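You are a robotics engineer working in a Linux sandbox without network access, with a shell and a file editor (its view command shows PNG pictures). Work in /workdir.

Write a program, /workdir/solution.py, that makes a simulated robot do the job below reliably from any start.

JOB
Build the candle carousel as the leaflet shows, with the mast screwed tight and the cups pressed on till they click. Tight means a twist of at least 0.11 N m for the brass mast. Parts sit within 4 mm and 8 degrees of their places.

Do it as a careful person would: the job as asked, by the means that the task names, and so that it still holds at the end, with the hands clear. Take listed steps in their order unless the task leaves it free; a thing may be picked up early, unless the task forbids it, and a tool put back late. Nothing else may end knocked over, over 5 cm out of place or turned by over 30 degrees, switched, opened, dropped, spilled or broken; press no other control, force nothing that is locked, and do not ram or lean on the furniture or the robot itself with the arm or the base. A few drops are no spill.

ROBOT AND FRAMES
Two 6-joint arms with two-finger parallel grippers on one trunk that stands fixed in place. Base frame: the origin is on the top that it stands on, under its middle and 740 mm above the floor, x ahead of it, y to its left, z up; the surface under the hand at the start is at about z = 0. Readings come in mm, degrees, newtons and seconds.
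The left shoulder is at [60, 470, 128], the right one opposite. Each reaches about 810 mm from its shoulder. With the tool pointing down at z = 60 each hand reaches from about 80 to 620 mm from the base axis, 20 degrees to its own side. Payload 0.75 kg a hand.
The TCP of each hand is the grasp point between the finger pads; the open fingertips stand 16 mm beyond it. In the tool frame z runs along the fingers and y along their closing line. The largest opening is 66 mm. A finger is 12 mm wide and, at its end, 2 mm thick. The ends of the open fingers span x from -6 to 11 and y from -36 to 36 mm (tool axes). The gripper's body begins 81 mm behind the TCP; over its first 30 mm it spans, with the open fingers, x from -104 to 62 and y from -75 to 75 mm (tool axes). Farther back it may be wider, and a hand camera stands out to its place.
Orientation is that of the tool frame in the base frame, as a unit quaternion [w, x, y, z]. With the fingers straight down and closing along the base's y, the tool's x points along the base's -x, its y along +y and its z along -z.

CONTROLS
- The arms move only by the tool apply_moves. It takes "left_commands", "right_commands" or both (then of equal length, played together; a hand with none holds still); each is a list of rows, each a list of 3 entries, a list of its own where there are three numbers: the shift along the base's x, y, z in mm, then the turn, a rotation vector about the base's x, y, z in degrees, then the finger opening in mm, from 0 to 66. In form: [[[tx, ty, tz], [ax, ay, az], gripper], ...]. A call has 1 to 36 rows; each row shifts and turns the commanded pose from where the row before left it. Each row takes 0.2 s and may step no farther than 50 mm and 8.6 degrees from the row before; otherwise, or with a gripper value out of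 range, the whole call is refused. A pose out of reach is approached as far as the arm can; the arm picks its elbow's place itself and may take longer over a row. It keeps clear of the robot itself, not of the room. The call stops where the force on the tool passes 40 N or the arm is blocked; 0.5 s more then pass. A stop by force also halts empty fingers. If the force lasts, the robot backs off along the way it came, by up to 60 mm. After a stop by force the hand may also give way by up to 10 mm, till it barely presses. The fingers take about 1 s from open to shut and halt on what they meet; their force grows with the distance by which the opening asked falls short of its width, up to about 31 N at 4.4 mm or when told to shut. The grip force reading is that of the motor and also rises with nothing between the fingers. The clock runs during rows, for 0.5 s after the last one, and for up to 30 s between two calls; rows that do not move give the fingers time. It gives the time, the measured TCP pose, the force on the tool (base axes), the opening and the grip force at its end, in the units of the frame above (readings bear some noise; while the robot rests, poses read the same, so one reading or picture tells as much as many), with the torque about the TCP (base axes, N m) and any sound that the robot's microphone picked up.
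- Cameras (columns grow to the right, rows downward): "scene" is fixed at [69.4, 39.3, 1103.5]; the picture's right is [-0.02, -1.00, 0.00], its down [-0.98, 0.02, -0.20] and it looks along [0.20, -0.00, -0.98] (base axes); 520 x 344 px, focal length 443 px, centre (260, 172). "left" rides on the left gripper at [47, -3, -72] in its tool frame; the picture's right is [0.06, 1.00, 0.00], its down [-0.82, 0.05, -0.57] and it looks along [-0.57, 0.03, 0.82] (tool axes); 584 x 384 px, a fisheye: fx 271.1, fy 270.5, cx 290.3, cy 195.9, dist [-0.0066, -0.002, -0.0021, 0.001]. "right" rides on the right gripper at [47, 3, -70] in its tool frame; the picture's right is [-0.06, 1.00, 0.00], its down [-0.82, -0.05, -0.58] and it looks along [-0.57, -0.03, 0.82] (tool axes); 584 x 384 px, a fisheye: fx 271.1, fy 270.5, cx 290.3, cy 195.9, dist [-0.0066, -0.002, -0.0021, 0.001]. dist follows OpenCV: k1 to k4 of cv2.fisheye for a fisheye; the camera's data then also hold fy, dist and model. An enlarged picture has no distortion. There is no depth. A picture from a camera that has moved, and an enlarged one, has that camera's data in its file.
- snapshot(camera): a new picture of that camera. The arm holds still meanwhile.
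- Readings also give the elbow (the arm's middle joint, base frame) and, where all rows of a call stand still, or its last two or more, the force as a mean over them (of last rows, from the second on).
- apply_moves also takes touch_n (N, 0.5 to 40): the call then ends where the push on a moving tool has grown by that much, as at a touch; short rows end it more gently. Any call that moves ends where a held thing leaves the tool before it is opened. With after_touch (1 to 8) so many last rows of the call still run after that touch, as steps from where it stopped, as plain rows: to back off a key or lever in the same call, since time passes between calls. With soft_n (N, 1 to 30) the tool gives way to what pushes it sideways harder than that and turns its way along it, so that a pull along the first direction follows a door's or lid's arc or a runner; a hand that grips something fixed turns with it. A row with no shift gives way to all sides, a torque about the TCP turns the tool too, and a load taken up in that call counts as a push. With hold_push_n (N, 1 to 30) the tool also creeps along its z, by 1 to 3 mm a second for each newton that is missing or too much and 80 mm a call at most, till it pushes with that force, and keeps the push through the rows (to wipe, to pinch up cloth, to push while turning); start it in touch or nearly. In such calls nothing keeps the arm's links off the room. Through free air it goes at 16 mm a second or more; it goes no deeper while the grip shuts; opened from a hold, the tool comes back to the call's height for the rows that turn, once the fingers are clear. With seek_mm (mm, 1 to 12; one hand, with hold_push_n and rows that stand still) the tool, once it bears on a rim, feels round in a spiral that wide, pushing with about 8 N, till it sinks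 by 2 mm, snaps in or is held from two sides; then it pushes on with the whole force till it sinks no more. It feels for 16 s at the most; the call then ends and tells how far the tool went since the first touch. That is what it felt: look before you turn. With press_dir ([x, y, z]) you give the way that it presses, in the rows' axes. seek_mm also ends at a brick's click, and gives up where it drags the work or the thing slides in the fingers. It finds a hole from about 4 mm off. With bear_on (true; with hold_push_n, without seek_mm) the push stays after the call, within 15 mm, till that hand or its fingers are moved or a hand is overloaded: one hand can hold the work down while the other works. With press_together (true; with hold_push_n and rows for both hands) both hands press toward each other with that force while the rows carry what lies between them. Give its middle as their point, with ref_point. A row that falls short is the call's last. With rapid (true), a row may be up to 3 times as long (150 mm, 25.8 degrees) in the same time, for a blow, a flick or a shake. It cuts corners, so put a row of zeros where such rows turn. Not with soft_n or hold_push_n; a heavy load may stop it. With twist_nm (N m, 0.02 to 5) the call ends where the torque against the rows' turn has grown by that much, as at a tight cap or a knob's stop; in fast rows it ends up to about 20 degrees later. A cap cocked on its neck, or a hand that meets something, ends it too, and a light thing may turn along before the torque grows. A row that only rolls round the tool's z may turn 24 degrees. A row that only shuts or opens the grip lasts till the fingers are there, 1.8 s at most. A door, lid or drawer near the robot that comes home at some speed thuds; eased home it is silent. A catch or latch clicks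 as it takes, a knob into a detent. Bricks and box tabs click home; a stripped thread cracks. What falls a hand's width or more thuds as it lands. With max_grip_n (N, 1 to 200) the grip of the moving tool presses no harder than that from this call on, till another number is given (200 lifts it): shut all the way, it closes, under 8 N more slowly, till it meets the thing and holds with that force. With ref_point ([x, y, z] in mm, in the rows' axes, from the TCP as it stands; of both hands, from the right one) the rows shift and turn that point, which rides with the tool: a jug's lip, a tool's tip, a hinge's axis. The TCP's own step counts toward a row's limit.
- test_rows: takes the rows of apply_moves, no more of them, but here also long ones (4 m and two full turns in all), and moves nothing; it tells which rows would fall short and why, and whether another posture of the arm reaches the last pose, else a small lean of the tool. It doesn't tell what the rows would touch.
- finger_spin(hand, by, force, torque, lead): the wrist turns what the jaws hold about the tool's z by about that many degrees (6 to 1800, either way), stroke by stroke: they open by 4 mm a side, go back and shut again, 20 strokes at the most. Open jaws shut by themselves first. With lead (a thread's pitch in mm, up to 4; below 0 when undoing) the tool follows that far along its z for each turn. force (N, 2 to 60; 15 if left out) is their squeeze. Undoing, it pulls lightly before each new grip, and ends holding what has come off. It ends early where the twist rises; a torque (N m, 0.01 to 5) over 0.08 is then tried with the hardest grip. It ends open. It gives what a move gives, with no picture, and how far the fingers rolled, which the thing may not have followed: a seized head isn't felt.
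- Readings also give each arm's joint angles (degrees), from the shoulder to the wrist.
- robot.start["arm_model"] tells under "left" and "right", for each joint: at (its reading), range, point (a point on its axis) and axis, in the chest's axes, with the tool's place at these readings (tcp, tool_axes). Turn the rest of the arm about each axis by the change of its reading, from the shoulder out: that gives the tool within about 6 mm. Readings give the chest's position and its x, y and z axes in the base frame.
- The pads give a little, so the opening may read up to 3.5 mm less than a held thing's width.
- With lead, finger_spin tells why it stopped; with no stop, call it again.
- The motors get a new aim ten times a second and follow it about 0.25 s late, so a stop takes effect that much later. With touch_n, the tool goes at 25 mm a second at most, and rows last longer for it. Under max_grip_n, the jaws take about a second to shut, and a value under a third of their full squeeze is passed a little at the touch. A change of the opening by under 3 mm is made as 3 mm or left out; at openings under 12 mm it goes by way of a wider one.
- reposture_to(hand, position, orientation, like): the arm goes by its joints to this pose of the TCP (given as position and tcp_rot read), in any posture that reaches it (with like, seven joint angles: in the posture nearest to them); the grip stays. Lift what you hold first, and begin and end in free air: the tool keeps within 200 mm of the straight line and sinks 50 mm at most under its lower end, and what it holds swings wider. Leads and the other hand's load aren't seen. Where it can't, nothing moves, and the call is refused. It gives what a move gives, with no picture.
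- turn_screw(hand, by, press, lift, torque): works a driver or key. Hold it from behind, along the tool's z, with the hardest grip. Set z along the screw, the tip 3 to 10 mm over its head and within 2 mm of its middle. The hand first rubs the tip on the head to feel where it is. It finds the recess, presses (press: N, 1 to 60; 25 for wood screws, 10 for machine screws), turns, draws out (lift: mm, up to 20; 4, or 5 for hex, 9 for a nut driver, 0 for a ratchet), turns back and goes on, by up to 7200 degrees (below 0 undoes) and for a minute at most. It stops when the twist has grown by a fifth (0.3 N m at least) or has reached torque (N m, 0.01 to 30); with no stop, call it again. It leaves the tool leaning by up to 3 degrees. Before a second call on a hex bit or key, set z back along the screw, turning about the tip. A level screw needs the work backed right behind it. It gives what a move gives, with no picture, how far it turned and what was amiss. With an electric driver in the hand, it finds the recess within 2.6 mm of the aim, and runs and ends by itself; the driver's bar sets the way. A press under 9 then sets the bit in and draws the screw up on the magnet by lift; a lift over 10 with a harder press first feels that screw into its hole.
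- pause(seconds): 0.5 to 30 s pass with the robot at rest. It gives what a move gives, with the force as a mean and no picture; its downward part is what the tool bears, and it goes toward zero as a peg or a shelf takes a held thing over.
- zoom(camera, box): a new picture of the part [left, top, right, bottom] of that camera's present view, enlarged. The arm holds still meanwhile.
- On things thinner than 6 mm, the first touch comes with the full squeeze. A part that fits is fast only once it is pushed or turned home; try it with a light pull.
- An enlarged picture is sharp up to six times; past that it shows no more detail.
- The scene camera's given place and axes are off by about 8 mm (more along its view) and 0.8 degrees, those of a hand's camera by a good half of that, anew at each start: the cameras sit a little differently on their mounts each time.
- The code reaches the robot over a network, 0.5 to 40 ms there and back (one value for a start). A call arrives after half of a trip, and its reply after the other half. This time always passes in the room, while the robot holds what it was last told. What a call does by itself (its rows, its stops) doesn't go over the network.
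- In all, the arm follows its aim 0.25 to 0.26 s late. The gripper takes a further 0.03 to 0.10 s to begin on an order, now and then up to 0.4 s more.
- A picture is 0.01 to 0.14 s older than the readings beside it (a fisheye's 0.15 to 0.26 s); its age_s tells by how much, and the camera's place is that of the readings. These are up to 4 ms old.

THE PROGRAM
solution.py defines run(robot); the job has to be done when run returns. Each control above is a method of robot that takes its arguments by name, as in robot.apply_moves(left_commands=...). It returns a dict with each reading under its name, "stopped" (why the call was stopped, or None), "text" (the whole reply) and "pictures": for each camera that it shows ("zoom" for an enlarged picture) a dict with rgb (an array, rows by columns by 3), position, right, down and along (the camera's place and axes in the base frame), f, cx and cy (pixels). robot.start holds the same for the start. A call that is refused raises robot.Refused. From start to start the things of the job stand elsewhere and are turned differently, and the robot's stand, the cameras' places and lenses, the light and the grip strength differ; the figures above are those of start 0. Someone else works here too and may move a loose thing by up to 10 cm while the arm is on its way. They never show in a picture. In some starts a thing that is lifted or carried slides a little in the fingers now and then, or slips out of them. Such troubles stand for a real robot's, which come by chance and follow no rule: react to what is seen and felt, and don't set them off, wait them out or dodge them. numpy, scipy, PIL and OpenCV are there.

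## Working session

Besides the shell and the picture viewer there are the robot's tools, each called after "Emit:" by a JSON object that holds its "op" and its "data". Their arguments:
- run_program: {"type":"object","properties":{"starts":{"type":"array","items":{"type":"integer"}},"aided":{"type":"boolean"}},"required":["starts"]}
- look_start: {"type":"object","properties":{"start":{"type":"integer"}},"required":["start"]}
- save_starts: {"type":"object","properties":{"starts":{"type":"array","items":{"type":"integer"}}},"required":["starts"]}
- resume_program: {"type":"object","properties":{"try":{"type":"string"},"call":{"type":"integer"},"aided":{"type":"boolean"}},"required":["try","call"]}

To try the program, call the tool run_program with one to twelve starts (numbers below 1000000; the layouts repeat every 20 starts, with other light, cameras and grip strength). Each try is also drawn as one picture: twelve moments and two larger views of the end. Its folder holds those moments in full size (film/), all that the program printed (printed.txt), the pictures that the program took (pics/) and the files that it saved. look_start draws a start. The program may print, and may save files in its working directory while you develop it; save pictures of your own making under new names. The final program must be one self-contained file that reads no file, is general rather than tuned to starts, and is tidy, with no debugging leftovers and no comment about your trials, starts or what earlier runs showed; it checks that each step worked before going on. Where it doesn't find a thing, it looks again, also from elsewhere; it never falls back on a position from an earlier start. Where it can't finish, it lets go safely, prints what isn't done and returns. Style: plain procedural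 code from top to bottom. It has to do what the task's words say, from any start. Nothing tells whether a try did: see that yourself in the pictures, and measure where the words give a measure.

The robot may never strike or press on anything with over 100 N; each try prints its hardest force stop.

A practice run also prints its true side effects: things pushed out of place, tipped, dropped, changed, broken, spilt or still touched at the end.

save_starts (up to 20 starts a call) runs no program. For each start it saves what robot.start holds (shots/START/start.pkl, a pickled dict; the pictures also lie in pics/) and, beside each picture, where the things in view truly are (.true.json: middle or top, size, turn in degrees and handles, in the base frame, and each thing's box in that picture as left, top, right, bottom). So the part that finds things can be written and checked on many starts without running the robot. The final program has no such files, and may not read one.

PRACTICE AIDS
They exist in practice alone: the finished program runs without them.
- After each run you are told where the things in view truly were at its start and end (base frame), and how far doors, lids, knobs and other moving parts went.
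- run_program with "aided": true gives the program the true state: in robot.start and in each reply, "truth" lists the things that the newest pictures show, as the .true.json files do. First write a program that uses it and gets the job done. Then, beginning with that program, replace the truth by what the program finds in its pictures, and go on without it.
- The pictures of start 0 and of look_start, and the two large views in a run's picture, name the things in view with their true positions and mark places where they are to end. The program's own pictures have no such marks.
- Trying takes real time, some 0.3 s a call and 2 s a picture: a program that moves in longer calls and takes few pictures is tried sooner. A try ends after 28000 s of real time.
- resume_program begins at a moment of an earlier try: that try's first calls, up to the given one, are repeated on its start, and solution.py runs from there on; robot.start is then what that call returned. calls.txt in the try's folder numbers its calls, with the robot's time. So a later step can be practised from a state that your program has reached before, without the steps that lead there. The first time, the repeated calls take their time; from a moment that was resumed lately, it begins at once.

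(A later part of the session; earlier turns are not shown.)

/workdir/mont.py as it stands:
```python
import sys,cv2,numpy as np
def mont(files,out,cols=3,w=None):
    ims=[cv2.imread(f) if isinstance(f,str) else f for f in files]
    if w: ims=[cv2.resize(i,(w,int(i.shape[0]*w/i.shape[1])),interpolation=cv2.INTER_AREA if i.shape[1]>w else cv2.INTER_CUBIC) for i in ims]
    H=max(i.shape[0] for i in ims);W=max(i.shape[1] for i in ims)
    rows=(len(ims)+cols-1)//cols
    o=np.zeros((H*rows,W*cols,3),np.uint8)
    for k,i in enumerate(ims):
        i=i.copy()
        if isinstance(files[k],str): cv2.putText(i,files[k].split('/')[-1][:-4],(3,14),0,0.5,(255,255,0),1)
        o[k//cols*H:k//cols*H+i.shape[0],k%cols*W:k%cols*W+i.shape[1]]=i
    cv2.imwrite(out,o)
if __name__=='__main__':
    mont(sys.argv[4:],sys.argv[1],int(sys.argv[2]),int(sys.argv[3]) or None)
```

```bash
cd /workdir; cat runs/009*/printed.txt
```

```text
left True [ 48.47  -4.08 -74.64]
left 55 15 sup 0.86 [ 5.38  4.15 -1.7   0.98 -1.13 -1.65] rms 0.16
left -10 10 sup 0.84 [ 2.44  1.75  1.    0.4  -0.36  0.17] rms 0.25
left 5 30 sup 0.91 [ 0.54  0.31 -0.5   0.22 -0.   -0.02] rms 0.28
left 115 15 sup 0.92 [ 0.12 -0.32 -0.09  0.18  0.07  0.27] rms 0.31
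left 80 30 sup 0.87 [ 0.34  0.18 -0.42  0.15 -0.03  0.17] rms 0.34
left 55 0 sup 0.87 [-0.06  0.05  0.47  0.18 -0.08  0.08] rms 0.36
skip 140 -10
right True [ 42.01   4.84 -66.46]
right 55 15 sup 0.81 [11.54 -4.92 -1.02 -1.71 -1.43 -1.58] rms 0.46
right -10 10 sup 0.82 [1.7  1.56 2.07 0.04 0.08 0.1 ] rms 0.50
right 5 30 sup 0.90 [-0.2   0.63 -0.48 -0.27  0.34 -0.13] rms 0.53
right 115 15 sup 0.86 [-0.71 -0.04 -0.2  -0.03 -0.3  -0.07] rms 0.54
right 80 30 sup 0.92 [-0.87  0.18 -0.39 -0.11 -0.29  0.07] rms 0.57
right 55 0 sup 0.84 [-0.33 -0.03  0.21 -0.22 -0.06  0.01] rms 0.57
skip 140 -10
[311.51  10.63   9.32   0.     0.    -0.1 ]
[ 0.84 -0.03 -0.21 -1.34 -0.57 -0.47  0.04 -0.07] [ 0.88 -1.38 -3.54 -0.17  0.5  -0.  ] [ 0.06  0.05 -0.14 -0.12  0.39 -0.03]
[-1.24 -0.3   0.04  2.73 -0.84 -3.47  0.14  0.02] [-6.83  2.61  4.77  0.03 -0.21 -0.07] [ 0.07 -0.05 -0.13 -0.08 -0.15  0.11]
[2.  3.5 1.1] [-0.8 -0.8  0.5] [-1.4 -0.1 -0. ] [-0.1 -1.1 -0.1] [-1.5 -0.9 -0.2] [-0.4  1.1  1.2] [1.6 0.2 1.5]
    down [ 1.9  0.5 -1.5] [ 0.2  0.3 -1. ] [ 0.4  0.9 -0.2] [ 1.1 -0.   0.1]
[ 0.75 -0.08  3.73] [0.3 0.3 1. ] [0.6 0.1 0. ] [ 0.7 -0.  -0.2] [-0.7  0.5 -0.8] [-0.6 -0.7 -1.4] [ 0.6 -0.3  0.6]
    down [ 0.  -0.1 -1.4] [-0.6  0.4 -1.3] [-0.7 -0.5  0.6] [ 1.2 -0.4  0.7]
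[-0.33  2.76  3.52] [-1.3 -0.  -0.5] [ 0.8 -1.3 -0.7] [ 0.4 -1.   4.2] [-1.   1.2  0.5] [ 0.5  0.4 -0.2] [-0.3  0.4 -1.4]
    down [-0.7 -1.4 -0.7] [ 0.2 -1.5 -1.1] [-0.7 -0.2 -2. ] [ 0.   0.2 -0.5]
[-1.44  0.97  2.37] [-0.3  2.4  2.8] [ 1.  -0.6 -1.9] [-0.9 -0.9 -2.3] [-0.6 -0.4  0.2] [-0.6 -0.4  0.6] [0.9 0.9 0.7]
    down [-0.  -1.2 -1.5] [1.6 0.8 0.4] [0.2 0.  2.8] [0.1 0.1 1.2]
[ 0.85 -0.94  2.41] [-0.3 -1.9 -1. ] [-0.9 -2.3  0.3] [-0.5  0.5 -1.2] [ 0.4 -0.2 -1.7] [-0.2  0.5  0.4] [-0.2  1.8 -0.1]
    down [ 2.7 -0.3 -2.9] [ 1.6 -1.6 -2.9] [-1.   0.2  1.2] [-1.3  0.   0.3]
[-1.19 -2.08 -1.16] [ 0.3  0.1 -0. ] [ 0.3  0.9 -0.2] [ 1.9  0.1 -0.8] [ 0.5 -0.4  0.3] [ 0.5 -0.4  0.2] [-0.7 -0.1  0.2]
    down [-0.7 -0.1  1.4] [ 0.6 -0.7 -0.3] [ 1.  -0.7  0.1] [0.5 0.6 2.8]
[1.25 1.97 4.17] [ 1.  -0.2  1.8] [-1.4  0.5 -0.7] [-1.5  1.7  0.7] [ 0.1  0.1 -0.1] [ 0.1  0.  -0.4] [-0.3 -0.4 -0.9]
    down [ 0.1 -2.1 -3.4] [ 0.8 -0.3  0.7] [-0.3  0.4  1.6] [-1.1  0.7 -0.1]
[-0.66 -1.37  5.18] [0.2 0.4 4.3] [-1.4  0.4  0.2] [-1.4 -0.5 -1. ] [-1.1 -0.6 -1.1] [ 0.4 -0.1 -0.5] [-0.4  1.2 -0.1]
    down [ 1.8  0.6 -1.5] [ 1.1  0.5 -0.3] [-1.1 -0.1 -0.5] [-0.8 -0.7 -0.6]
real time 99 calls 138
```

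```bash
cd /workdir; ls; ls src dev runs; cat build.sh; wc -l src/*.py dev/*.py
```

```text
build.sh
dev
mont.py
pics
runs
shots
solution.py
src
start0
view
dev:
armcal.py
basefits.pkl
cal_base.py
cal_base2.py
dims.py
e1.py
fing.py
fing2.py
harness.py
kin0.py
ld.py
lib0.py
vis0.py

runs:
002_start0
003_start5
004_start5
005_start0
006_start8
007_start12
007_start17
008_start12
009_start12

src:
00_head.py
10_kin.py
20_move.py
30_see.py
35_shapes.py
40_calib.py
#!/bin/bash
cd /workdir; cat src/*.py > solution.py; for f in "$@"; do cat dev/$f.py >> solution.py; done; python3 -c "import ast;ast.parse(open('solution.py').read())"
   82 src/00_head.py
   64 src/10_kin.py
   99 src/20_move.py
  249 src/30_see.py
   29 src/35_shapes.py
   61 src/40_calib.py
   47 dev/armcal.py
   19 dev/cal_base.py
   18 dev/cal_base2.py
   60 dev/dims.py
   14 dev/e1.py
   22 dev/fing.py
   27 dev/fing2.py
   50 dev/harness.py
   15 dev/kin0.py
    9 dev/ld.py
   43 dev/lib0.py
   73 dev/vis0.py
  981 total
```

```bash
cd /workdir; cat src/00_head.py src/10_kin.py src/20_move.py
```

```text
"""Builds the candle carousel: mast, three cups, three candles, fan wheel, star.

Lengths are in mm, angles in degrees, poses are 4 x 4 matrices in the base frame.
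"""
import itertools

import cv2
import numpy as np
from scipy.ndimage import gaussian_filter1d, maximum_filter1d
from scipy.optimize import least_squares
from scipy.spatial.transform import Rotation

HANDS = ("left", "right")
UP = np.array([0.0, 0.0, 1.0])
RUN = {}        # the robot and its newest readings
ARM = {}        # for each hand: calibration, commanded pose, load
THINGS = {}     # for each thing found: its kind and pose


# ---------------------------------------------------------------- geometry

def unit(v):
    v = np.asarray(v, float)
    return v / (np.linalg.norm(v, axis=-1, keepdims=True) + 1e-12)


def turn(vector):
    return Rotation.from_rotvec(np.radians(vector)).as_matrix()


def turn_of(matrix):
    return np.degrees(Rotation.from_matrix(matrix).as_rotvec())


def frame(position=(0, 0, 0), axes=np.eye(3)):
    pose = np.eye(4)
    pose[:3, :3], pose[:3, 3] = axes, position
    return pose


def inverse(pose):
    return frame(-pose[:3, :3].T @ pose[:3, 3], pose[:3, :3].T)


def carry(pose, points):
    return np.asarray(points, float) @ pose[:3, :3].T + pose[:3, 3]


def moved(pose, shift):
    return frame(pose[:3, 3] + shift, pose[:3, :3])


def twist(six):
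    return frame(six[:3], turn(six[3:]))


def twist_of(pose):
    return np.r_[pose[:3, 3], turn_of(pose[:3, :3])]


def heading(azimuth):
    return np.array([np.cos(np.radians(azimuth)), np.sin(np.radians(azimuth)), 0.0])


def azimuth_of(vector):
    return np.degrees(np.arctan2(vector[1], vector[0]))


def angle_between(a, b):
    return np.degrees(np.arccos(np.clip(unit(a) @ unit(b), -1, 1)))


def swing(a, b):
    """The shortest turn that takes direction a to direction b."""
    return turn(unit(np.cross(a, b)) * angle_between(a, b))


def tool_axes(azimuth, lean):
    """Fingers down, then leant so that they point toward the azimuth; the camera trails."""
    return turn([0, 0, azimuth]) @ turn([0, -lean, 0]) @ np.diag([-1.0, 1.0, -1.0])


# ---------------------------------------------------------------- the arms' kinematics

SHOULDER = {"left": np.array([60.0, 470.0, 128.0]), "right": np.array([60.0, -470.0, 128.0])}
UPPER_ARM, FOREARM, WRIST_TO_TCP = np.array([60.0, 0.0, 300.0]), 300.0, 200.0
FLANGE = np.array([[0.0, 0.0, 1.0], [0.0, 1.0, 0.0], [-1.0, 0.0, 0.0]])
JOINT_LOW = np.array([-165, -60, 14, -160, 14, -168])
JOINT_HIGH = np.array([165, 65, 160, 160, 119, 168])


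def about(axis, angle):
    c, s = np.cos(np.radians(angle)), np.sin(np.radians(angle))
    i, j = (axis + 1) % 3, (axis + 2) % 3
    axes = np.eye(3)
    axes[i, i], axes[j, j], axes[j, i], axes[i, j] = c, c, s, -s
    return axes


def chain(hand, q):
    """The tool's pose, the elbow and the wrist at these joint angles."""
    axes = about(2, q[0]) @ about(1, q[1])
    elbow = SHOULDER[hand] + axes @ UPPER_ARM
    axes = axes @ about(1, q[2] - 90)
    wrist = elbow + FOREARM * axes[:, 0]
    axes = axes @ about(0, q[3]) @ about(1, q[4]) @ about(0, q[5])
    return frame(wrist + WRIST_TO_TCP * axes[:, 0], axes @ FLANGE), elbow, wrist


def solve(hand, pose):
    """Joint angles, elbow up, for a tool pose; the arm is stretched where the pose is too far."""
    w = pose[:3, 3] - WRIST_TO_TCP * pose[:3, 2] - SHOULDER[hand]
    out, far, upper = np.hypot(w[0], w[1]), np.linalg.norm(w), np.linalg.norm(UPPER_ARM)
    rise = np.arctan2(w[2], out) + np.arccos(np.clip((upper**2 + far**2 - FOREARM**2) / (2 * upper * far), -1, 1))
    pitch = -np.degrees(np.arctan2(w[2] - upper * np.sin(rise), out - upper * np.cos(rise)))
    shoulder = np.degrees(np.arctan2(UPPER_ARM[2], UPPER_ARM[0]) - rise)
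    m = (about(2, azimuth_of(w)) @ about(1, pitch)).T @ pose[:3, :3] @ FLANGE.T
    wrist = np.degrees([np.arctan2(m[1, 0], -m[2, 0]), np.arccos(np.clip(m[0, 0], -1, 1)), np.arctan2(m[0, 1], m[0, 2])])
    return np.r_[azimuth_of(w), shoulder, pitch - shoulder + 90, wrist]


def joint_error(q, errors):
    """True minus read joint angles: an offset for each joint, and sag by its lever."""
    fore = np.cos(np.radians(q[1] + q[2] - 90))
    upper = np.sin(np.radians(q[1] + 11))
    return errors[:6] + np.array([0, errors[6] * (upper + fore), errors[7] * fore, 0, 0, 0])


def read_pose(hand):
    w, x, y, z = RUN["read"][hand + "_tcp_rot"]
    return frame(RUN["read"][hand + "_position"], Rotation.from_quat([x, y, z, w]).as_matrix())


def true_joints(hand):
    q = solve(hand, read_pose(hand))
    return q + joint_error(q, ARM[hand]["errors"])


def tool_pose(hand):
    return chain(hand, true_joints(hand))[0]


def opening(hand):
    return RUN["read"][hand + "_gripper_width"]


# ---------------------------------------------------------------- moving

JOINT_STEP = np.array([7.0, 6.0, 7.0, 12.0, 10.0, 14.0])
DEAD_BAND = np.array([0.2, 0.6, 0.3, 0.2, 0.25, 0.25])      # half the play that friction gives each joint


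def call(name, **arguments):
    reply = getattr(RUN["robot"], name)(**arguments)
    if "clock" in reply:
        RUN["read"] = reply
    return reply


def resync(hand):
    ARM[hand]["command"] = solve(hand, read_pose(hand))
    ARM[hand]["slack"] = np.zeros(6)


def play(hand, joints, grip=None, **options):
    """Commands these joint angles, a row each. Returns the last reply."""
    arm = ARM[hand]
    if grip is not None:
        arm["grip"] = float(grip)
    for first in range(0, len(joints), 36):
        rows, before, was = [], chain(hand, arm["command"])[0], solve(hand, read_pose(hand))
        for q in joints[first:first + 36]:
            pose = chain(hand, q)[0]
            rows.append([(pose[:3, 3] - before[:3, 3]).round(3).tolist(),
                         turn_of(pose[:3, :3] @ before[:3, :3].T).round(3).tolist(), arm["grip"]])
            before = pose
        reply = call("apply_moves", **{hand + "_commands": rows}, **options)
        now = solve(hand, read_pose(hand))
        arm["slack"] = np.clip(arm["slack"] + (q - arm["command"]) - (now - was), -DEAD_BAND, DEAD_BAND)
        arm["command"] = q.copy()
        if reply["stopped"] or np.abs(q - now).max() > 6:
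            resync(hand)
            break
    return reply


def paced(hand, start, goals, speed=1.0):
    """Rows from the start through the goals, small enough for the arm."""
    rows = []
    for goal in goals:
        count = max(1, int(np.ceil(np.max(np.abs(goal - start) / JOINT_STEP) / speed)))
        while True:
            steps = np.linspace(start, goal, count + 1)
            poses = [chain(hand, q)[0] for q in steps]
            sizes = [twist_of(inverse(a) @ b) for a, b in zip(poses, poses[1:])]
            if max(max(np.linalg.norm(s[:3]) / 40, np.linalg.norm(s[3:]) / 8) for s in sizes) <= speed:
                break
            count += 1 + count // 6
        rows += list(steps[1:])
        start = goal
    return rows


def follow(hand, path, speed=1.0, **options):
    """Goes through a path of true joint angles, leading each joint by its dead band."""
    arm = ARM[hand]
    before = true_joints(hand)
    bias = arm["command"] - before - arm["slack"]
    goals, lead = [], arm["slack"]
    for q in path:
        lead = np.where(np.abs(q - before) > 0.15 * DEAD_BAND, np.sign(q - before) * DEAD_BAND, lead)
        goals.append(q + bias + lead)
        before = q
    return play(hand, paced(hand, arm["command"], goals, speed), **options)


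def line(hand, start, goal, step=12.0):
    """Joint angles along the straight way between two tool poses."""
    change = turn_of(goal[:3, :3] @ start[:3, :3].T)
    shift = goal[:3, 3] - start[:3, 3]
    count = max(1, int(np.ceil(max(np.linalg.norm(shift) / step, np.linalg.norm(change) / 5))))
    return [solve(hand, frame(start[:3, 3] + shift * s, turn(change * s) @ start[:3, :3]))
            for s in np.arange(1, count + 1) / count]


def slide(hand, goal, step=12.0, **options):
    return follow(hand, line(hand, tool_pose(hand), goal, step), **options)


def wait(hand, rows=2, grip=None, **options):
    return play(hand, [ARM[hand]["command"]] * rows, grip, **options)


def settle(hand, goal, point=(0, 0, 0), within=0.4, height=1.0, tries=10):
    """Nudges the joints till a point of the tool frame is at its goal. Returns what is left."""
    for attempt in range(tries + 1):
        now = tool_pose(hand)
        miss = carry(goal, point) - carry(now, point)
        tilt = np.linalg.norm(turn_of(goal[:3, :3] @ now[:3, :3].T))
        if attempt == tries or (np.hypot(*miss[:2]) < within and abs(miss[2]) < height and tilt < 1.2):
            return miss
        aim = goal if tilt > 0.8 else moved(now, miss)
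        follow(hand, [solve(hand, aim)])
```

```bash
cd /workdir; cat src/30_see.py src/35_shapes.py src/40_calib.py
```

```text
# ---------------------------------------------------------------- cameras and outlines

def view_of(hand, picture):
    """A picture with what is needed to project into it."""
    fisheye = picture.get("model") == "fisheye"
    q = solve(hand, read_pose(hand))
    return {"hand": hand, "joints": q, "opening": opening(hand), "image": picture["rgb"].astype(np.float32),
            "pose": chain(hand, q + joint_error(q, ARM[hand]["errors"]))[0] @ ARM[hand]["mount"],
            "focal": np.array([picture["f"], picture.get("fy", picture["f"])]),
            "centre": np.array([picture["cx"], picture["cy"]]) - 0.5,
            "bend": np.r_[picture["dist"][::-1], 1.0] if fisheye else None}


def project(view, points):
    p = carry(inverse(view["pose"]), points)
    if view["bend"] is None:
        scale = 1 / np.maximum(p[..., 2], 1e-3)
    else:
        off = np.hypot(p[..., 0], p[..., 1]) + 1e-9
        angle = np.arctan2(off, p[..., 2])
        scale = angle * np.polyval(view["bend"], angle**2) / off
    return view["centre"] + view["focal"] * p[..., :2] * scale[..., None]


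def rays(view, pixels):
    xy = (np.asarray(pixels, float) - view["centre"]) / view["focal"]
    off = np.linalg.norm(xy, axis=-1, keepdims=True) + 1e-9
    angle = np.arctan(off)
    if view["bend"] is not None:
        for _ in range(5):
            angle = off / np.polyval(view["bend"], np.minimum(angle, 1.4) ** 2)
    return np.concatenate([np.sin(angle) * xy / off, np.cos(angle)], -1) @ view["pose"][:3, :3].T


def on_level(view, pixels, height):
    ray, eye = rays(view, pixels), view["pose"][:3, 3]
    return eye + ray * (height - eye[2]) / np.minimum(ray[..., 2:], -1e-3)


def in_picture(view, pixels, border=4):
    rows, columns = view["image"].shape[:2]
    inside = (pixels > border).all(-1) & (pixels < [columns - 1 - border, rows - 1 - border]).all(-1)
    if view["bend"] is not None:
        inside &= np.linalg.norm(pixels - view["centre"], axis=-1) < 280
    return inside


def snapshot(hand):
    return view_of(hand, call("snapshot", camera=hand)["pictures"][hand])


def close_up(hand, points, border=12):
    """An enlarged picture round these points."""
    wide = dict(ARM[hand]["lens"], pose=tool_pose(hand) @ ARM[hand]["mount"])
    pixels = np.clip(project(wide, points), [20, 0], [564, 384])
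    half = np.clip((pixels.max(0) - pixels.min(0)).max() / 2 + border, 40, 190)
    middle = np.clip((pixels.max(0) + pixels.min(0)) / 2, half, np.array([584, 384]) - half)
    box = np.r_[middle - half, middle + half].round().astype(int).tolist()
    return view_of(hand, call("zoom", camera=hand, box=box)["pictures"]["zoom"])


def turned(profile, step, at=(0, 0, 0)):
    """A solid of revolution; a profile row is radius, height and how well that crease shows."""
    return {"profile": np.array(profile, float), "step": step, "at": np.array(at, float)}


def faceted(faces, step, edges=None):
    """A solid of flat faces, each of which is seen whole from its middle."""
    faces = [np.array(face, float) for face in faces]
    sides = [(face[i - 1], face[i], face.mean(0)) for face in faces for i in range(len(face))]
    if edges is None:
        edges = {tuple(((a + b) / 2).round(2)): (a, b) for a, b, _ in sides}.values()
    points, tangents = [], []
    for a, b in edges:
        count = int(np.linalg.norm(b - a) / step + 0.5)
        points += [a + (b - a) * (i + 0.5) / count for i in range(count)]
        tangents += [unit(b - a)] * count
    return {"triangles": np.array(sides), "points": np.array(points), "tangents": np.array(tangents)}


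def hides(model, points, eye):
    """Which of the points the model hides from the eye, all in the model's frame."""
    hidden = np.zeros(len(points), bool)
    way = eye - points
    for solid in model:
        if "profile" in solid:
            (r0, z0), (r1, z1) = solid["profile"][:-1, :2].T, solid["profile"][1:, :2].T
            z1 = np.where(np.abs(z1 - z0) < 1e-3, z0 + 1e-3, z1)
            (px, py, pz), (dx, dy, dz) = (points - solid["at"]).T[:, :, None], way.T[:, :, None]
            slope = (r1 - r0) / (z1 - z0)
            m, n = r0 + slope * (pz - z0), slope * dz
            a, b, c = dx * dx + dy * dy - n * n, px * dx + py * dy - m * n, px * px + py * py - m * m
            root = np.sqrt(np.maximum(b * b - a * c, 0))
            for sign in (-1, 1):
                t = (sign * root - b) / (a + 1e-12)
                share = (pz + t * dz - z0) / (z1 - z0)
                hidden |= ((root > 0) & (t > 0) & (t < 1) & (share >= 0) & (share <= 1)).any(1)
        else:
            a, b, c = np.moveaxis(solid["triangles"] - eye, 1, 0)
            volume = np.sum(np.cross(a, b) * c, 1)
            shares = np.stack([-way @ np.cross(u, v).T for u, v in ((b, c), (c, a), (a, b))]) / (volume + 1e-12)
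            hidden |= ((shares >= 0).all(0) & (shares.sum(0) > 1.002)).any(1)
    return hidden


def turned_outline(solid, eye, coarse):
    """Silhouette and creases of a solid of revolution, as points, tangents and weights."""
    profile, step, eye = solid["profile"], solid["step"] * coarse, eye - solid["at"]
    along = unit(np.diff(profile[:, :2], axis=0))
    normal = along[:, ::-1] * [1, -1]
    out, bearing = np.hypot(eye[0], eye[1]), np.arctan2(eye[1], eye[0])
    rows = []
    for i, (nr, nz) in enumerate(normal):
        count = int(np.linalg.norm(profile[i + 1, :2] - profile[i, :2]) / step + 0.5)
        if nr > 0.05 and count:
            r, z = np.linspace(profile[i, :2], profile[i + 1, :2], 2 * count + 1)[1::2].T
            cosine = (nr * r + nz * (z - eye[2])) / (nr * out + 1e-9)
            for sign in (-1, 1):
                rows.append(np.broadcast_arrays(r, z, bearing + sign * np.arccos(np.clip(cosine, -1, 1)),
                                                nr, nz, 0.0, *along[i], np.abs(cosine) < 0.97))
        r, z, crease = profile[i]
        if i and r > 0.3:
            angle = np.linspace(0, 2 * np.pi, max(8, int(2 * np.pi * r / step)), endpoint=False)
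            one, two = [n[0] * (out * np.cos(angle - bearing) - r) + n[1] * (eye[2] - z) > 0 for n in normal[i - 1:i + 1]]
            rows.append(np.broadcast_arrays(r, z, angle, *unit(normal[i - 1] + normal[i]), 1.0, 0.0, 0.0,
                                            np.where(one != two, crease >= 0, max(crease, 0) * one)))
    rows = np.hstack([np.array(row, float) for row in rows])
    r, z, angle, nr, nz, round_, tr, tz, weight = rows[:, rows[-1] > 0, None]
    radial = np.hstack([np.cos(angle), np.sin(angle), 0 * angle])
    points = solid["at"] + (r + 0.02 * nr) * radial + (z + 0.02 * nz) * UP
    return points, round_ * np.cross(UP, radial) + tr * radial + tz * UP, weight[:, 0]


def outline(view, model, pose, screens=(), coarse=1.0):
    """The model's edges that the view shows: points and tangents in its own frame, and weights."""
    eye = carry(inverse(pose), view["pose"][:3, 3])
    parts = [turned_outline(solid, eye, coarse) if "profile" in solid else
             (solid["points"], solid["tangents"], np.ones(len(solid["points"]))) for solid in model]
    points, tangents, weights = (np.concatenate(column) for column in zip(*parts))
    keep = in_picture(view, project(view, carry(pose, points))) & ~hides(model, points, eye)
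    for screen, place in screens:
        keep[keep] = ~hides(screen, carry(inverse(place) @ pose, points[keep]), carry(inverse(place), view["pose"][:3, 3]))
    return points[keep], tangents[keep], weights[keep]


def pixel_normals(view, pose, points, tangents):
    pixels = project(view, carry(pose, points))
    along = unit(project(view, carry(pose, points + 0.1 * tangents)) - pixels)
    return pixels, along[:, ::-1] * [-1, 1]


def nearest_edges(view, pixels, normals, spread):
    """For each outline pixel, the offset along its normal to the likeliest edge, and that edge's strength."""
    offsets = np.arange(-3 * spread - 3, 3 * spread + 3.01, 0.5)
    colours = 0
    for aside in (-1.5, 0, 1.5):
        at = pixels[:, None] + offsets[:, None] * normals[:, None] + aside * normals[:, None, ::-1] * [1, -1]
        colours = colours + cv2.remap(view["image"], at.astype(np.float32), None, cv2.INTER_LINEAR,
                                      borderMode=cv2.BORDER_REPLICATE) / 3
    slope = 2 * np.linalg.norm(gaussian_filter1d(colours, 2, axis=1, order=1), axis=2)
    strength = slope / (gaussian_filter1d(colours.mean(2), 4, axis=1) + 40)
    peak = strength == maximum_filter1d(strength, 3, axis=1)
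    peak[:, :3] = peak[:, -3:] = False
    merit = peak * np.minimum(strength, 0.12) * np.exp(-0.5 * (offsets / spread) ** 2)
    row, best = np.arange(len(pixels)), np.clip(merit.argmax(1), 1, len(offsets) - 2)
    a, b, c = strength[row, best - 1], strength[row, best], strength[row, best + 1]
    return offsets[best] + np.clip(0.25 * (a - c) / np.minimum(a - 2 * b + c, -1e-9), -0.5, 0.5), b * peak[row, best]


def refine(views, model, pose, prior, screens=(), spreads=(6, 4, 3, 2, 1.5, 1.5)):
    """Draws the model's outline onto the edges in the views.

    prior is a frame, the pose expected there, and how far the thing may be from that along and about
    the frame's axes. Returns the pose and the share of the outline that lies on an edge.
    """
    pivot, expected, leeway = prior
    support = 0.0
    for spread in spreads:
        lines, offsets, weights = [], [], []
        for view in views:
            points, tangents, weight = outline(view, model, pose, screens)
            if len(points) < 8:
                continue
            pixels, normals = pixel_normals(view, pose, points, tangents)
            offset, strength = nearest_edges(view, pixels, normals, spread)
            nudged = [project(view, carry(pivot @ twist(0.01 * six) @ inverse(pivot) @ pose, points)) for six in np.eye(6)]
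            lines.append(np.stack([np.sum((p - pixels) * normals, 1) for p in nudged], 1) / 0.01)
            offsets.append(offset)
            weights.append(np.c_[weight, np.minimum(strength / 0.04, 1)])
        if not lines:
            return pose, 0.0
        slopes, offset, (weight, clear) = np.vstack(lines), np.concatenate(offsets), np.vstack(weights).T
        astray = twist_of(inverse(pivot) @ pose @ inverse(expected) @ pivot)
        stiffness = np.diag((1.0 + spread) ** 2 / np.square(leeway))
        step = np.zeros(6)
        for scale in (1.0, 0.6, 0.4, 0.4):
            trust = weight * clear / (1 + ((offset - slopes @ step) / (scale * spread)) ** 2) ** 2
            step = np.linalg.solve(slopes.T @ (trust[:, None] * slopes) + stiffness,
                                   slopes.T @ (trust * offset) - stiffness @ astray)
        pose = pivot @ twist(step) @ inverse(pivot) @ pose
        support = np.sum(weight * clear * np.exp(-0.5 * ((offset - slopes @ step) / 0.9) ** 2)) / max(weight.sum(), 30)
    return pose, support


def shifted_guesses(view, model, guesses, reach, screens=(), keep=4):
    """Slides each guess across the picture by up to reach mm and returns the best matches."""
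    eye = view["pose"][:3, 3]
    middle = np.mean([carry(guesses[0], s["at"] + UP * s["profile"][:, 1].mean() if "profile" in s else s["points"].mean(0))
                      for s in model], axis=0)
    far, spot = np.linalg.norm(middle - eye), project(view, middle)
    pixel = far * np.linalg.norm(rays(view, spot + [1, 0]) - rays(view, spot))
    shrink = int(np.clip(round(reach / pixel / 16), 1, 4))
    cells = int(reach / pixel / shrink) + 1
    small = cv2.resize(view["image"], None, fx=1 / shrink, fy=1 / shrink, interpolation=cv2.INTER_AREA)
    small = cv2.GaussianBlur(small, (0, 0), 0.8)
    gx, gy = (cv2.Sobel(small, cv2.CV_32F, *order) / 8 / (small.mean(2, keepdims=True) + 40) for order in ((1, 0), (0, 1)))
    size = np.sqrt(np.sum(gx * gx + gy * gy, 2)) + 1e-6
    answers = []
    for angle in np.arange(12) * np.pi / 12:
        match = np.linalg.norm(gx * np.cos(angle) + gy * np.sin(angle), axis=2) / size
        answer = cv2.GaussianBlur((size / (size + 0.05) * match**8).astype(np.float32), (0, 0), 0.8)
        answers.append(np.pad(answer - 0.7 * cv2.blur(answer, (15, 15)), cells + 1))
    found = []
    for guess in guesses:
        points, tangents, weights = outline(view, model, guess, screens, 1.5)
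        if len(points) < 8:
            continue
        pixels, normals = pixel_normals(view, guess, points, tangents)
        kinds = np.round(np.arctan2(normals[:, 1], normals[:, 0]) / np.pi * 12).astype(int) % 12
        score = np.zeros((2 * cells + 1, 2 * cells + 1), np.float32)
        for (x, y), kind, weight in zip(np.round((pixels + 0.5) / shrink + 0.5).astype(int), kinds, weights / (weights.sum() + 10)):
            score += np.float32(weight) * answers[kind][y:y + 2 * cells + 1, x:x + 2 * cells + 1]
        for _ in range(2):
            y, x = np.unravel_index(score.argmax(), score.shape)
            shift = far * (rays(view, spot + shrink * (np.array([x, y]) - cells)) - rays(view, spot))
            found.append((-score[y, x], len(found), moved(guess, shift)))
            score[max(y - 3, 0):y + 4, max(x - 3, 0):x + 4] = -1
    return [pose for _, _, pose in sorted(found)[:keep]]


def locate(views, model, guesses, reach, prior, screens=(), keep=4):
    """The best pose near the guesses, and its support."""
    starts = shifted_guesses(views[0], model, guesses, reach, screens, keep)
    fits = [refine(views, model, pose, prior, screens, (5, 3, 2)) for pose in starts]
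    if not fits:
        return guesses[0], 0.0
    return refine(views, model, max(fits, key=lambda fit: fit[1])[0], prior, screens, (3, 2, 1.5, 1.5))


# ---------------------------------------------------------------- shapes, each with its origin under its foot

BASE_TOP, STUD_TOP, PEG_TOP, PEG_CIRCLE = 13.0, 24.0, 20.8, 47.1
PEGS = [PEG_CIRCLE * heading(120 * k) for k in range(3)]
DISC = turned([(0, 3, 0), (75, 3, -1), (75, 10.5, 0), (72, 13, 0), (0, 13, 0)], 3.0)
STUD = turned([(0, 13, 0), (3, 13, -1), (3, 22.8, 0), (1.9, 24, 0.5), (0, 24, 0)], 0.8)
PEG_SOLIDS = [turned([(0, 13, 0), (3.92, 13, -1), (3.92, 19.3, 0.5), (2.8, 20.8, 0.5), (0, 20.8, 0)], 0.8, at) for at in PEGS]
BASE = [DISC, STUD] + PEG_SOLIDS

FINGER_TIP = np.array([(7.7, 0, 16), (-2.3, 0, 16), (-2.3, 1.55, 16), (7.7, 1.55, 16)])
FINGER_ROOT = np.array([(24, 5.6, -45), (-23.3, 5.6, -45), (-23.3, 26.5, -45), (20.5, 26.7, -45)])


def fingers(width, swell=0.0):
    """Both fingers in the tool frame, with the edges that the hand's camera sees against the room."""
    model = []
    for side in (-1, 1):
        growth = swell * np.array([(1, -1, 1), (-1, -1, 1), (-1, 1, 1), (1, 1, 1)])
        tip, root = [(ring + growth + [0, width / 2, 0]) * [1, side, 1] for ring in (FINGER_TIP, FINGER_ROOT)]
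        faces = [tip, root] + [[tip[i - 1], tip[i], root[i], root[i - 1]] for i in range(4)]
        edges = [(tip[0], tip[1]), (tip[1], (tip[1] + root[1]) / 2), (tip[3], (2 * tip[3] + root[3]) / 3)]
        model.append(faceted(faces, 0.8, edges))
    return model


def own_fingers(view):
    return fingers(view["opening"], 0.6), view["pose"] @ inverse(ARM[view["hand"]]["mount"])


# ---------------------------------------------------------------- calibrating both arms on the base

def start_arm(hand):
    picture = RUN["robot"].start["pictures"][hand]
    axes = Rotation.from_matrix(np.stack([picture["right"], picture["down"], picture["along"]], 1)).as_matrix()
    mount = inverse(read_pose(hand)) @ frame(picture["position"], axes)
    ARM[hand] = {"errors": np.zeros(8), "mount": mount, "given mount": mount, "finger mount": None,
                 "grip": 66.0, "load": None, "sights": []}
    ARM[hand]["lens"] = view_of(hand, picture)
    resync(hand)


def find_mount(hand):
    """Places the camera on the hand by where it sees the fingers, at two openings."""
    views = []
    for width in (46, 18):
        wait(hand, 4, width)
        views.append(close_up(hand, carry(tool_pose(hand), [(10, -30, 16), (-12, 30, -10)]), 25))
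    mount, poses = ARM[hand]["given mount"], []
    prior = (np.eye(4), np.eye(4), [5, 5, 5, 0.3, 0.3, 0.3])
    for view in views:
        view["pose"] = mount
        guesses = [frame(unit(mount[:3, 3]) * depth) for depth in (0, -5, 5, -10, 10)]
        pose, support = locate([view], fingers(view["opening"]), guesses, 13, prior)
        poses += [twist_of(pose)] * int(support > 0.5)
    wait(hand, 3, 66)
    if poses:
        ARM[hand]["mount"] = ARM[hand]["finger mount"] = inverse(twist(np.mean(poses, axis=0))) @ mount
    return bool(poses)


def adjust():
    """Fits joint errors, camera mounts and the base's pose to all sights of the base."""
    base = THINGS["base"]["pose"]
    level = frame(base[:3, 3], about(2, azimuth_of(base[:3, 0])))

    def unpack(x):
        arms = {hand: (part[:8], twist(part[8:]) @ ARM[hand]["given mount"]) for hand, part in zip(HANDS, (x[4:18], x[18:]))}
        return level @ twist([*x[:3], 0, 0, x[3]]), arms

    def misfit(x):
        pose, arms = unpack(x)
        terms = [x[:4] / 50, x[4:] / np.tile([2, 1, 1, 3, 3, 3, 0.5, 0.5, 4, 4, 4, 0.4, 0.4, 0.4], 2)]
        for hand, (errors, mount) in arms.items():
            if ARM[hand]["finger mount"] is not None:
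                terms.append(twist_of(ARM[hand]["finger mount"] @ inverse(mount)) / [0.15, 0.1, 0.3, 1, 1, 1])
            for q, seen in ARM[hand]["sights"]:
                camera = chain(hand, q + joint_error(q, errors))[0] @ mount
                terms.append(twist_of(inverse(pose) @ camera @ seen) / [0.4, 0.4, 0.5, 0.2, 0.2, 0.15])
        return np.concatenate(terms)

    x = np.concatenate([np.zeros(4)] + [np.r_[ARM[hand]["errors"], twist_of(ARM[hand]["mount"] @ inverse(ARM[hand]["given mount"]))]
                                        for hand in HANDS])
    x = least_squares(misfit, x, max_nfev=6).x
    fit = least_squares(misfit, x, loss="soft_l1", f_scale=1.5, max_nfev=15)
    THINGS["base"]["pose"], arms = unpack(fit.x)
    for hand, (errors, mount) in arms.items():
        ARM[hand].update(errors=errors, mount=mount)
    return np.sqrt(np.mean(fit.fun**2))
```

```bash
cd /workdir; cat dev/harness.py dev/ld.py dev/e1.py
```

```text
# ---- dev harness
import pickle,time
np.set_printoptions(suppress=True,precision=2,linewidth=200)
LOG=[]; T0=time.time()
_view_of=view_of
def view_of(hand,picture):
    v=_view_of(hand,picture)
    LOG.append(dict(v,image=picture['rgb'],tag=RUN.get('tag',''),mount=ARM[hand]['mount'],truth=RUN.get('truth'),n=RUN.get('n',0),things={k:dict(t) for k,t in THINGS.items()},load=ARM[hand]['load'],camera={k:x for k,x in picture.items() if k!='rgb'}))
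    return v
_call=call
def call(name,**a):
    r=_call(name,**a); RUN['n']=RUN.get('n',0)+1
    if 'truth' in r: RUN['truth']=r['truth']
    extra=[l for l in r['text'].split('\n') if not l.startswith(('left_','right_','clock','chest','right joints','left joints','taken')) and 'has an f' not in l]
    if extra or r.get('stopped'): print('   [%d %s]'%(RUN['n'],name),r.get('stopped'),extra)
    return r
def truth(name,near=None):
    c=[t for t in RUN['truth'] if name in t['name']]
    if near is not None: c.sort(key=lambda t:np.linalg.norm(np.array(t['centre'])-near))
    return c[0] if c else None
def dump():
    pickle.dump(LOG,open('log.pkl','wb')); print('real time',round(time.time()-T0),'calls',RUN['n'])
def state(): pickle.dump((ARM,THINGS),open('state_%d.pkl'%RUN['n'],'wb'))
def aim(target,az,lean,dist,up=18):
    R=tool_axes(az,lean); a=R@np.array([-np.sin(np.radians(35-up)),0,np.cos(np.radians(35-up))])
    return frame(np.array(target)-a*dist-R@np.array([47,0,-71]),R)
def reach(h,T):
    q=solve(h,T); return (q>JOINT_LOW).all() and (q<JOINT_HIGH).all()
def jump(h,T,**k): return follow(h,[solve(h,T)],**k)
def boot(robot):
    RUN.update(robot=robot,read=robot.start,truth=robot.start.get('truth'))
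    for h in HANDS: start_arm(h)
    B=np.array(truth('base')['centre'])-[0,0,12]; THINGS['base']={'kind':'base','pose':frame(B)}
    park={'left':frame([300,330,270],tool_axes(-30,0)),'right':frame([300,-330,270],tool_axes(30,0))}
    for h in HANDS: jump(h,park[h])
    for h,s in (('left',-1),('right',1)):
        RUN['tag']='fing'; print(h,find_mount(h),ARM[h]['mount'][:3,3]); RUN['tag']='base'
        for az,lean,d in ((55,15,290),(-10,10,290),(5,30,330),(115,15,290),(80,30,340),(55,0,280),(140,-10,290)):
            T=aim(B+[0,0,13],az*s,lean,d)
            if not reach(h,T): print('skip',az,lean); continue
            jump(h,T); wait(h,1)
            P=THINGS['base']['pose']
            v=close_up(h,carry(P,[80*heading(a)+[0,0,10] for a in range(0,360,30)]),30 if len(ARM[h]['sights'])<2 else 10)
            pose,sup=locate([v],BASE,[P@frame((0,0,z),about(2,a)) for a in(0,-4,4) for z in (0,-10,10)],40,(P,P,[20,20,20,4,4,5]),[own_fingers(v)])
            if sup>0.5: ARM[h]['sights'].append((v['joints'],inverse(v['pose'])@pose))
            print(h,az,lean,'sup %.2f'%sup,twist_of(inverse(P)@pose),'rms %.2f'%adjust())
        jump(h,park[h])
    print(twist_of(THINGS['base']['pose']))
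    for h in HANDS: print(ARM[h]['errors'],twist_of(ARM[h]['mount']@inverse(ARM[h]['given mount'])),twist_of(ARM[h]['mount']@inverse(ARM[h]['finger mount'])))
    return park
import pickle,glob,sys,cv2,numpy as np
sys.path.insert(0,'/workdir')
from mont import mont
np.set_printoptions(suppress=True,precision=2,linewidth=200)
def load(n,s="*"):
    d=glob.glob(f'/workdir/runs/{n:03d}_start{s}')[0]
    f=glob.glob(d+'/**/log.pkl',recursive=True)[0]
    return pickle.load(open(f,'rb'))
def bgr(e): return np.ascontiguousarray(e['pic']['rgb'][:,:,::-1])
def run(robot):
    park=boot(robot)
    h='right'; rng=np.random.default_rng(0)
    for i in range(8):
        T=frame([300+rng.uniform(-40,40),-60+rng.uniform(-40,40),130],tool_axes(rng.uniform(20,70),rng.uniform(0,45)))
        jump(h,T); n=RUN['n']; m0=T[:3,3]-tool_pose(h)[:3,3]
        out=[]
        for k in range(6): out.append(settle(h,T,tries=1,within=0.01).round(1))
        print(m0,*out)
        out=[]
        for k in range(1,5):
            slide(h,moved(T,[0,0,-2*k])); out.append((moved(T,[0,0,-2*k])-tool_pose(h))[:3,3].round(1))
        print('    down',*out)
    dump()
```

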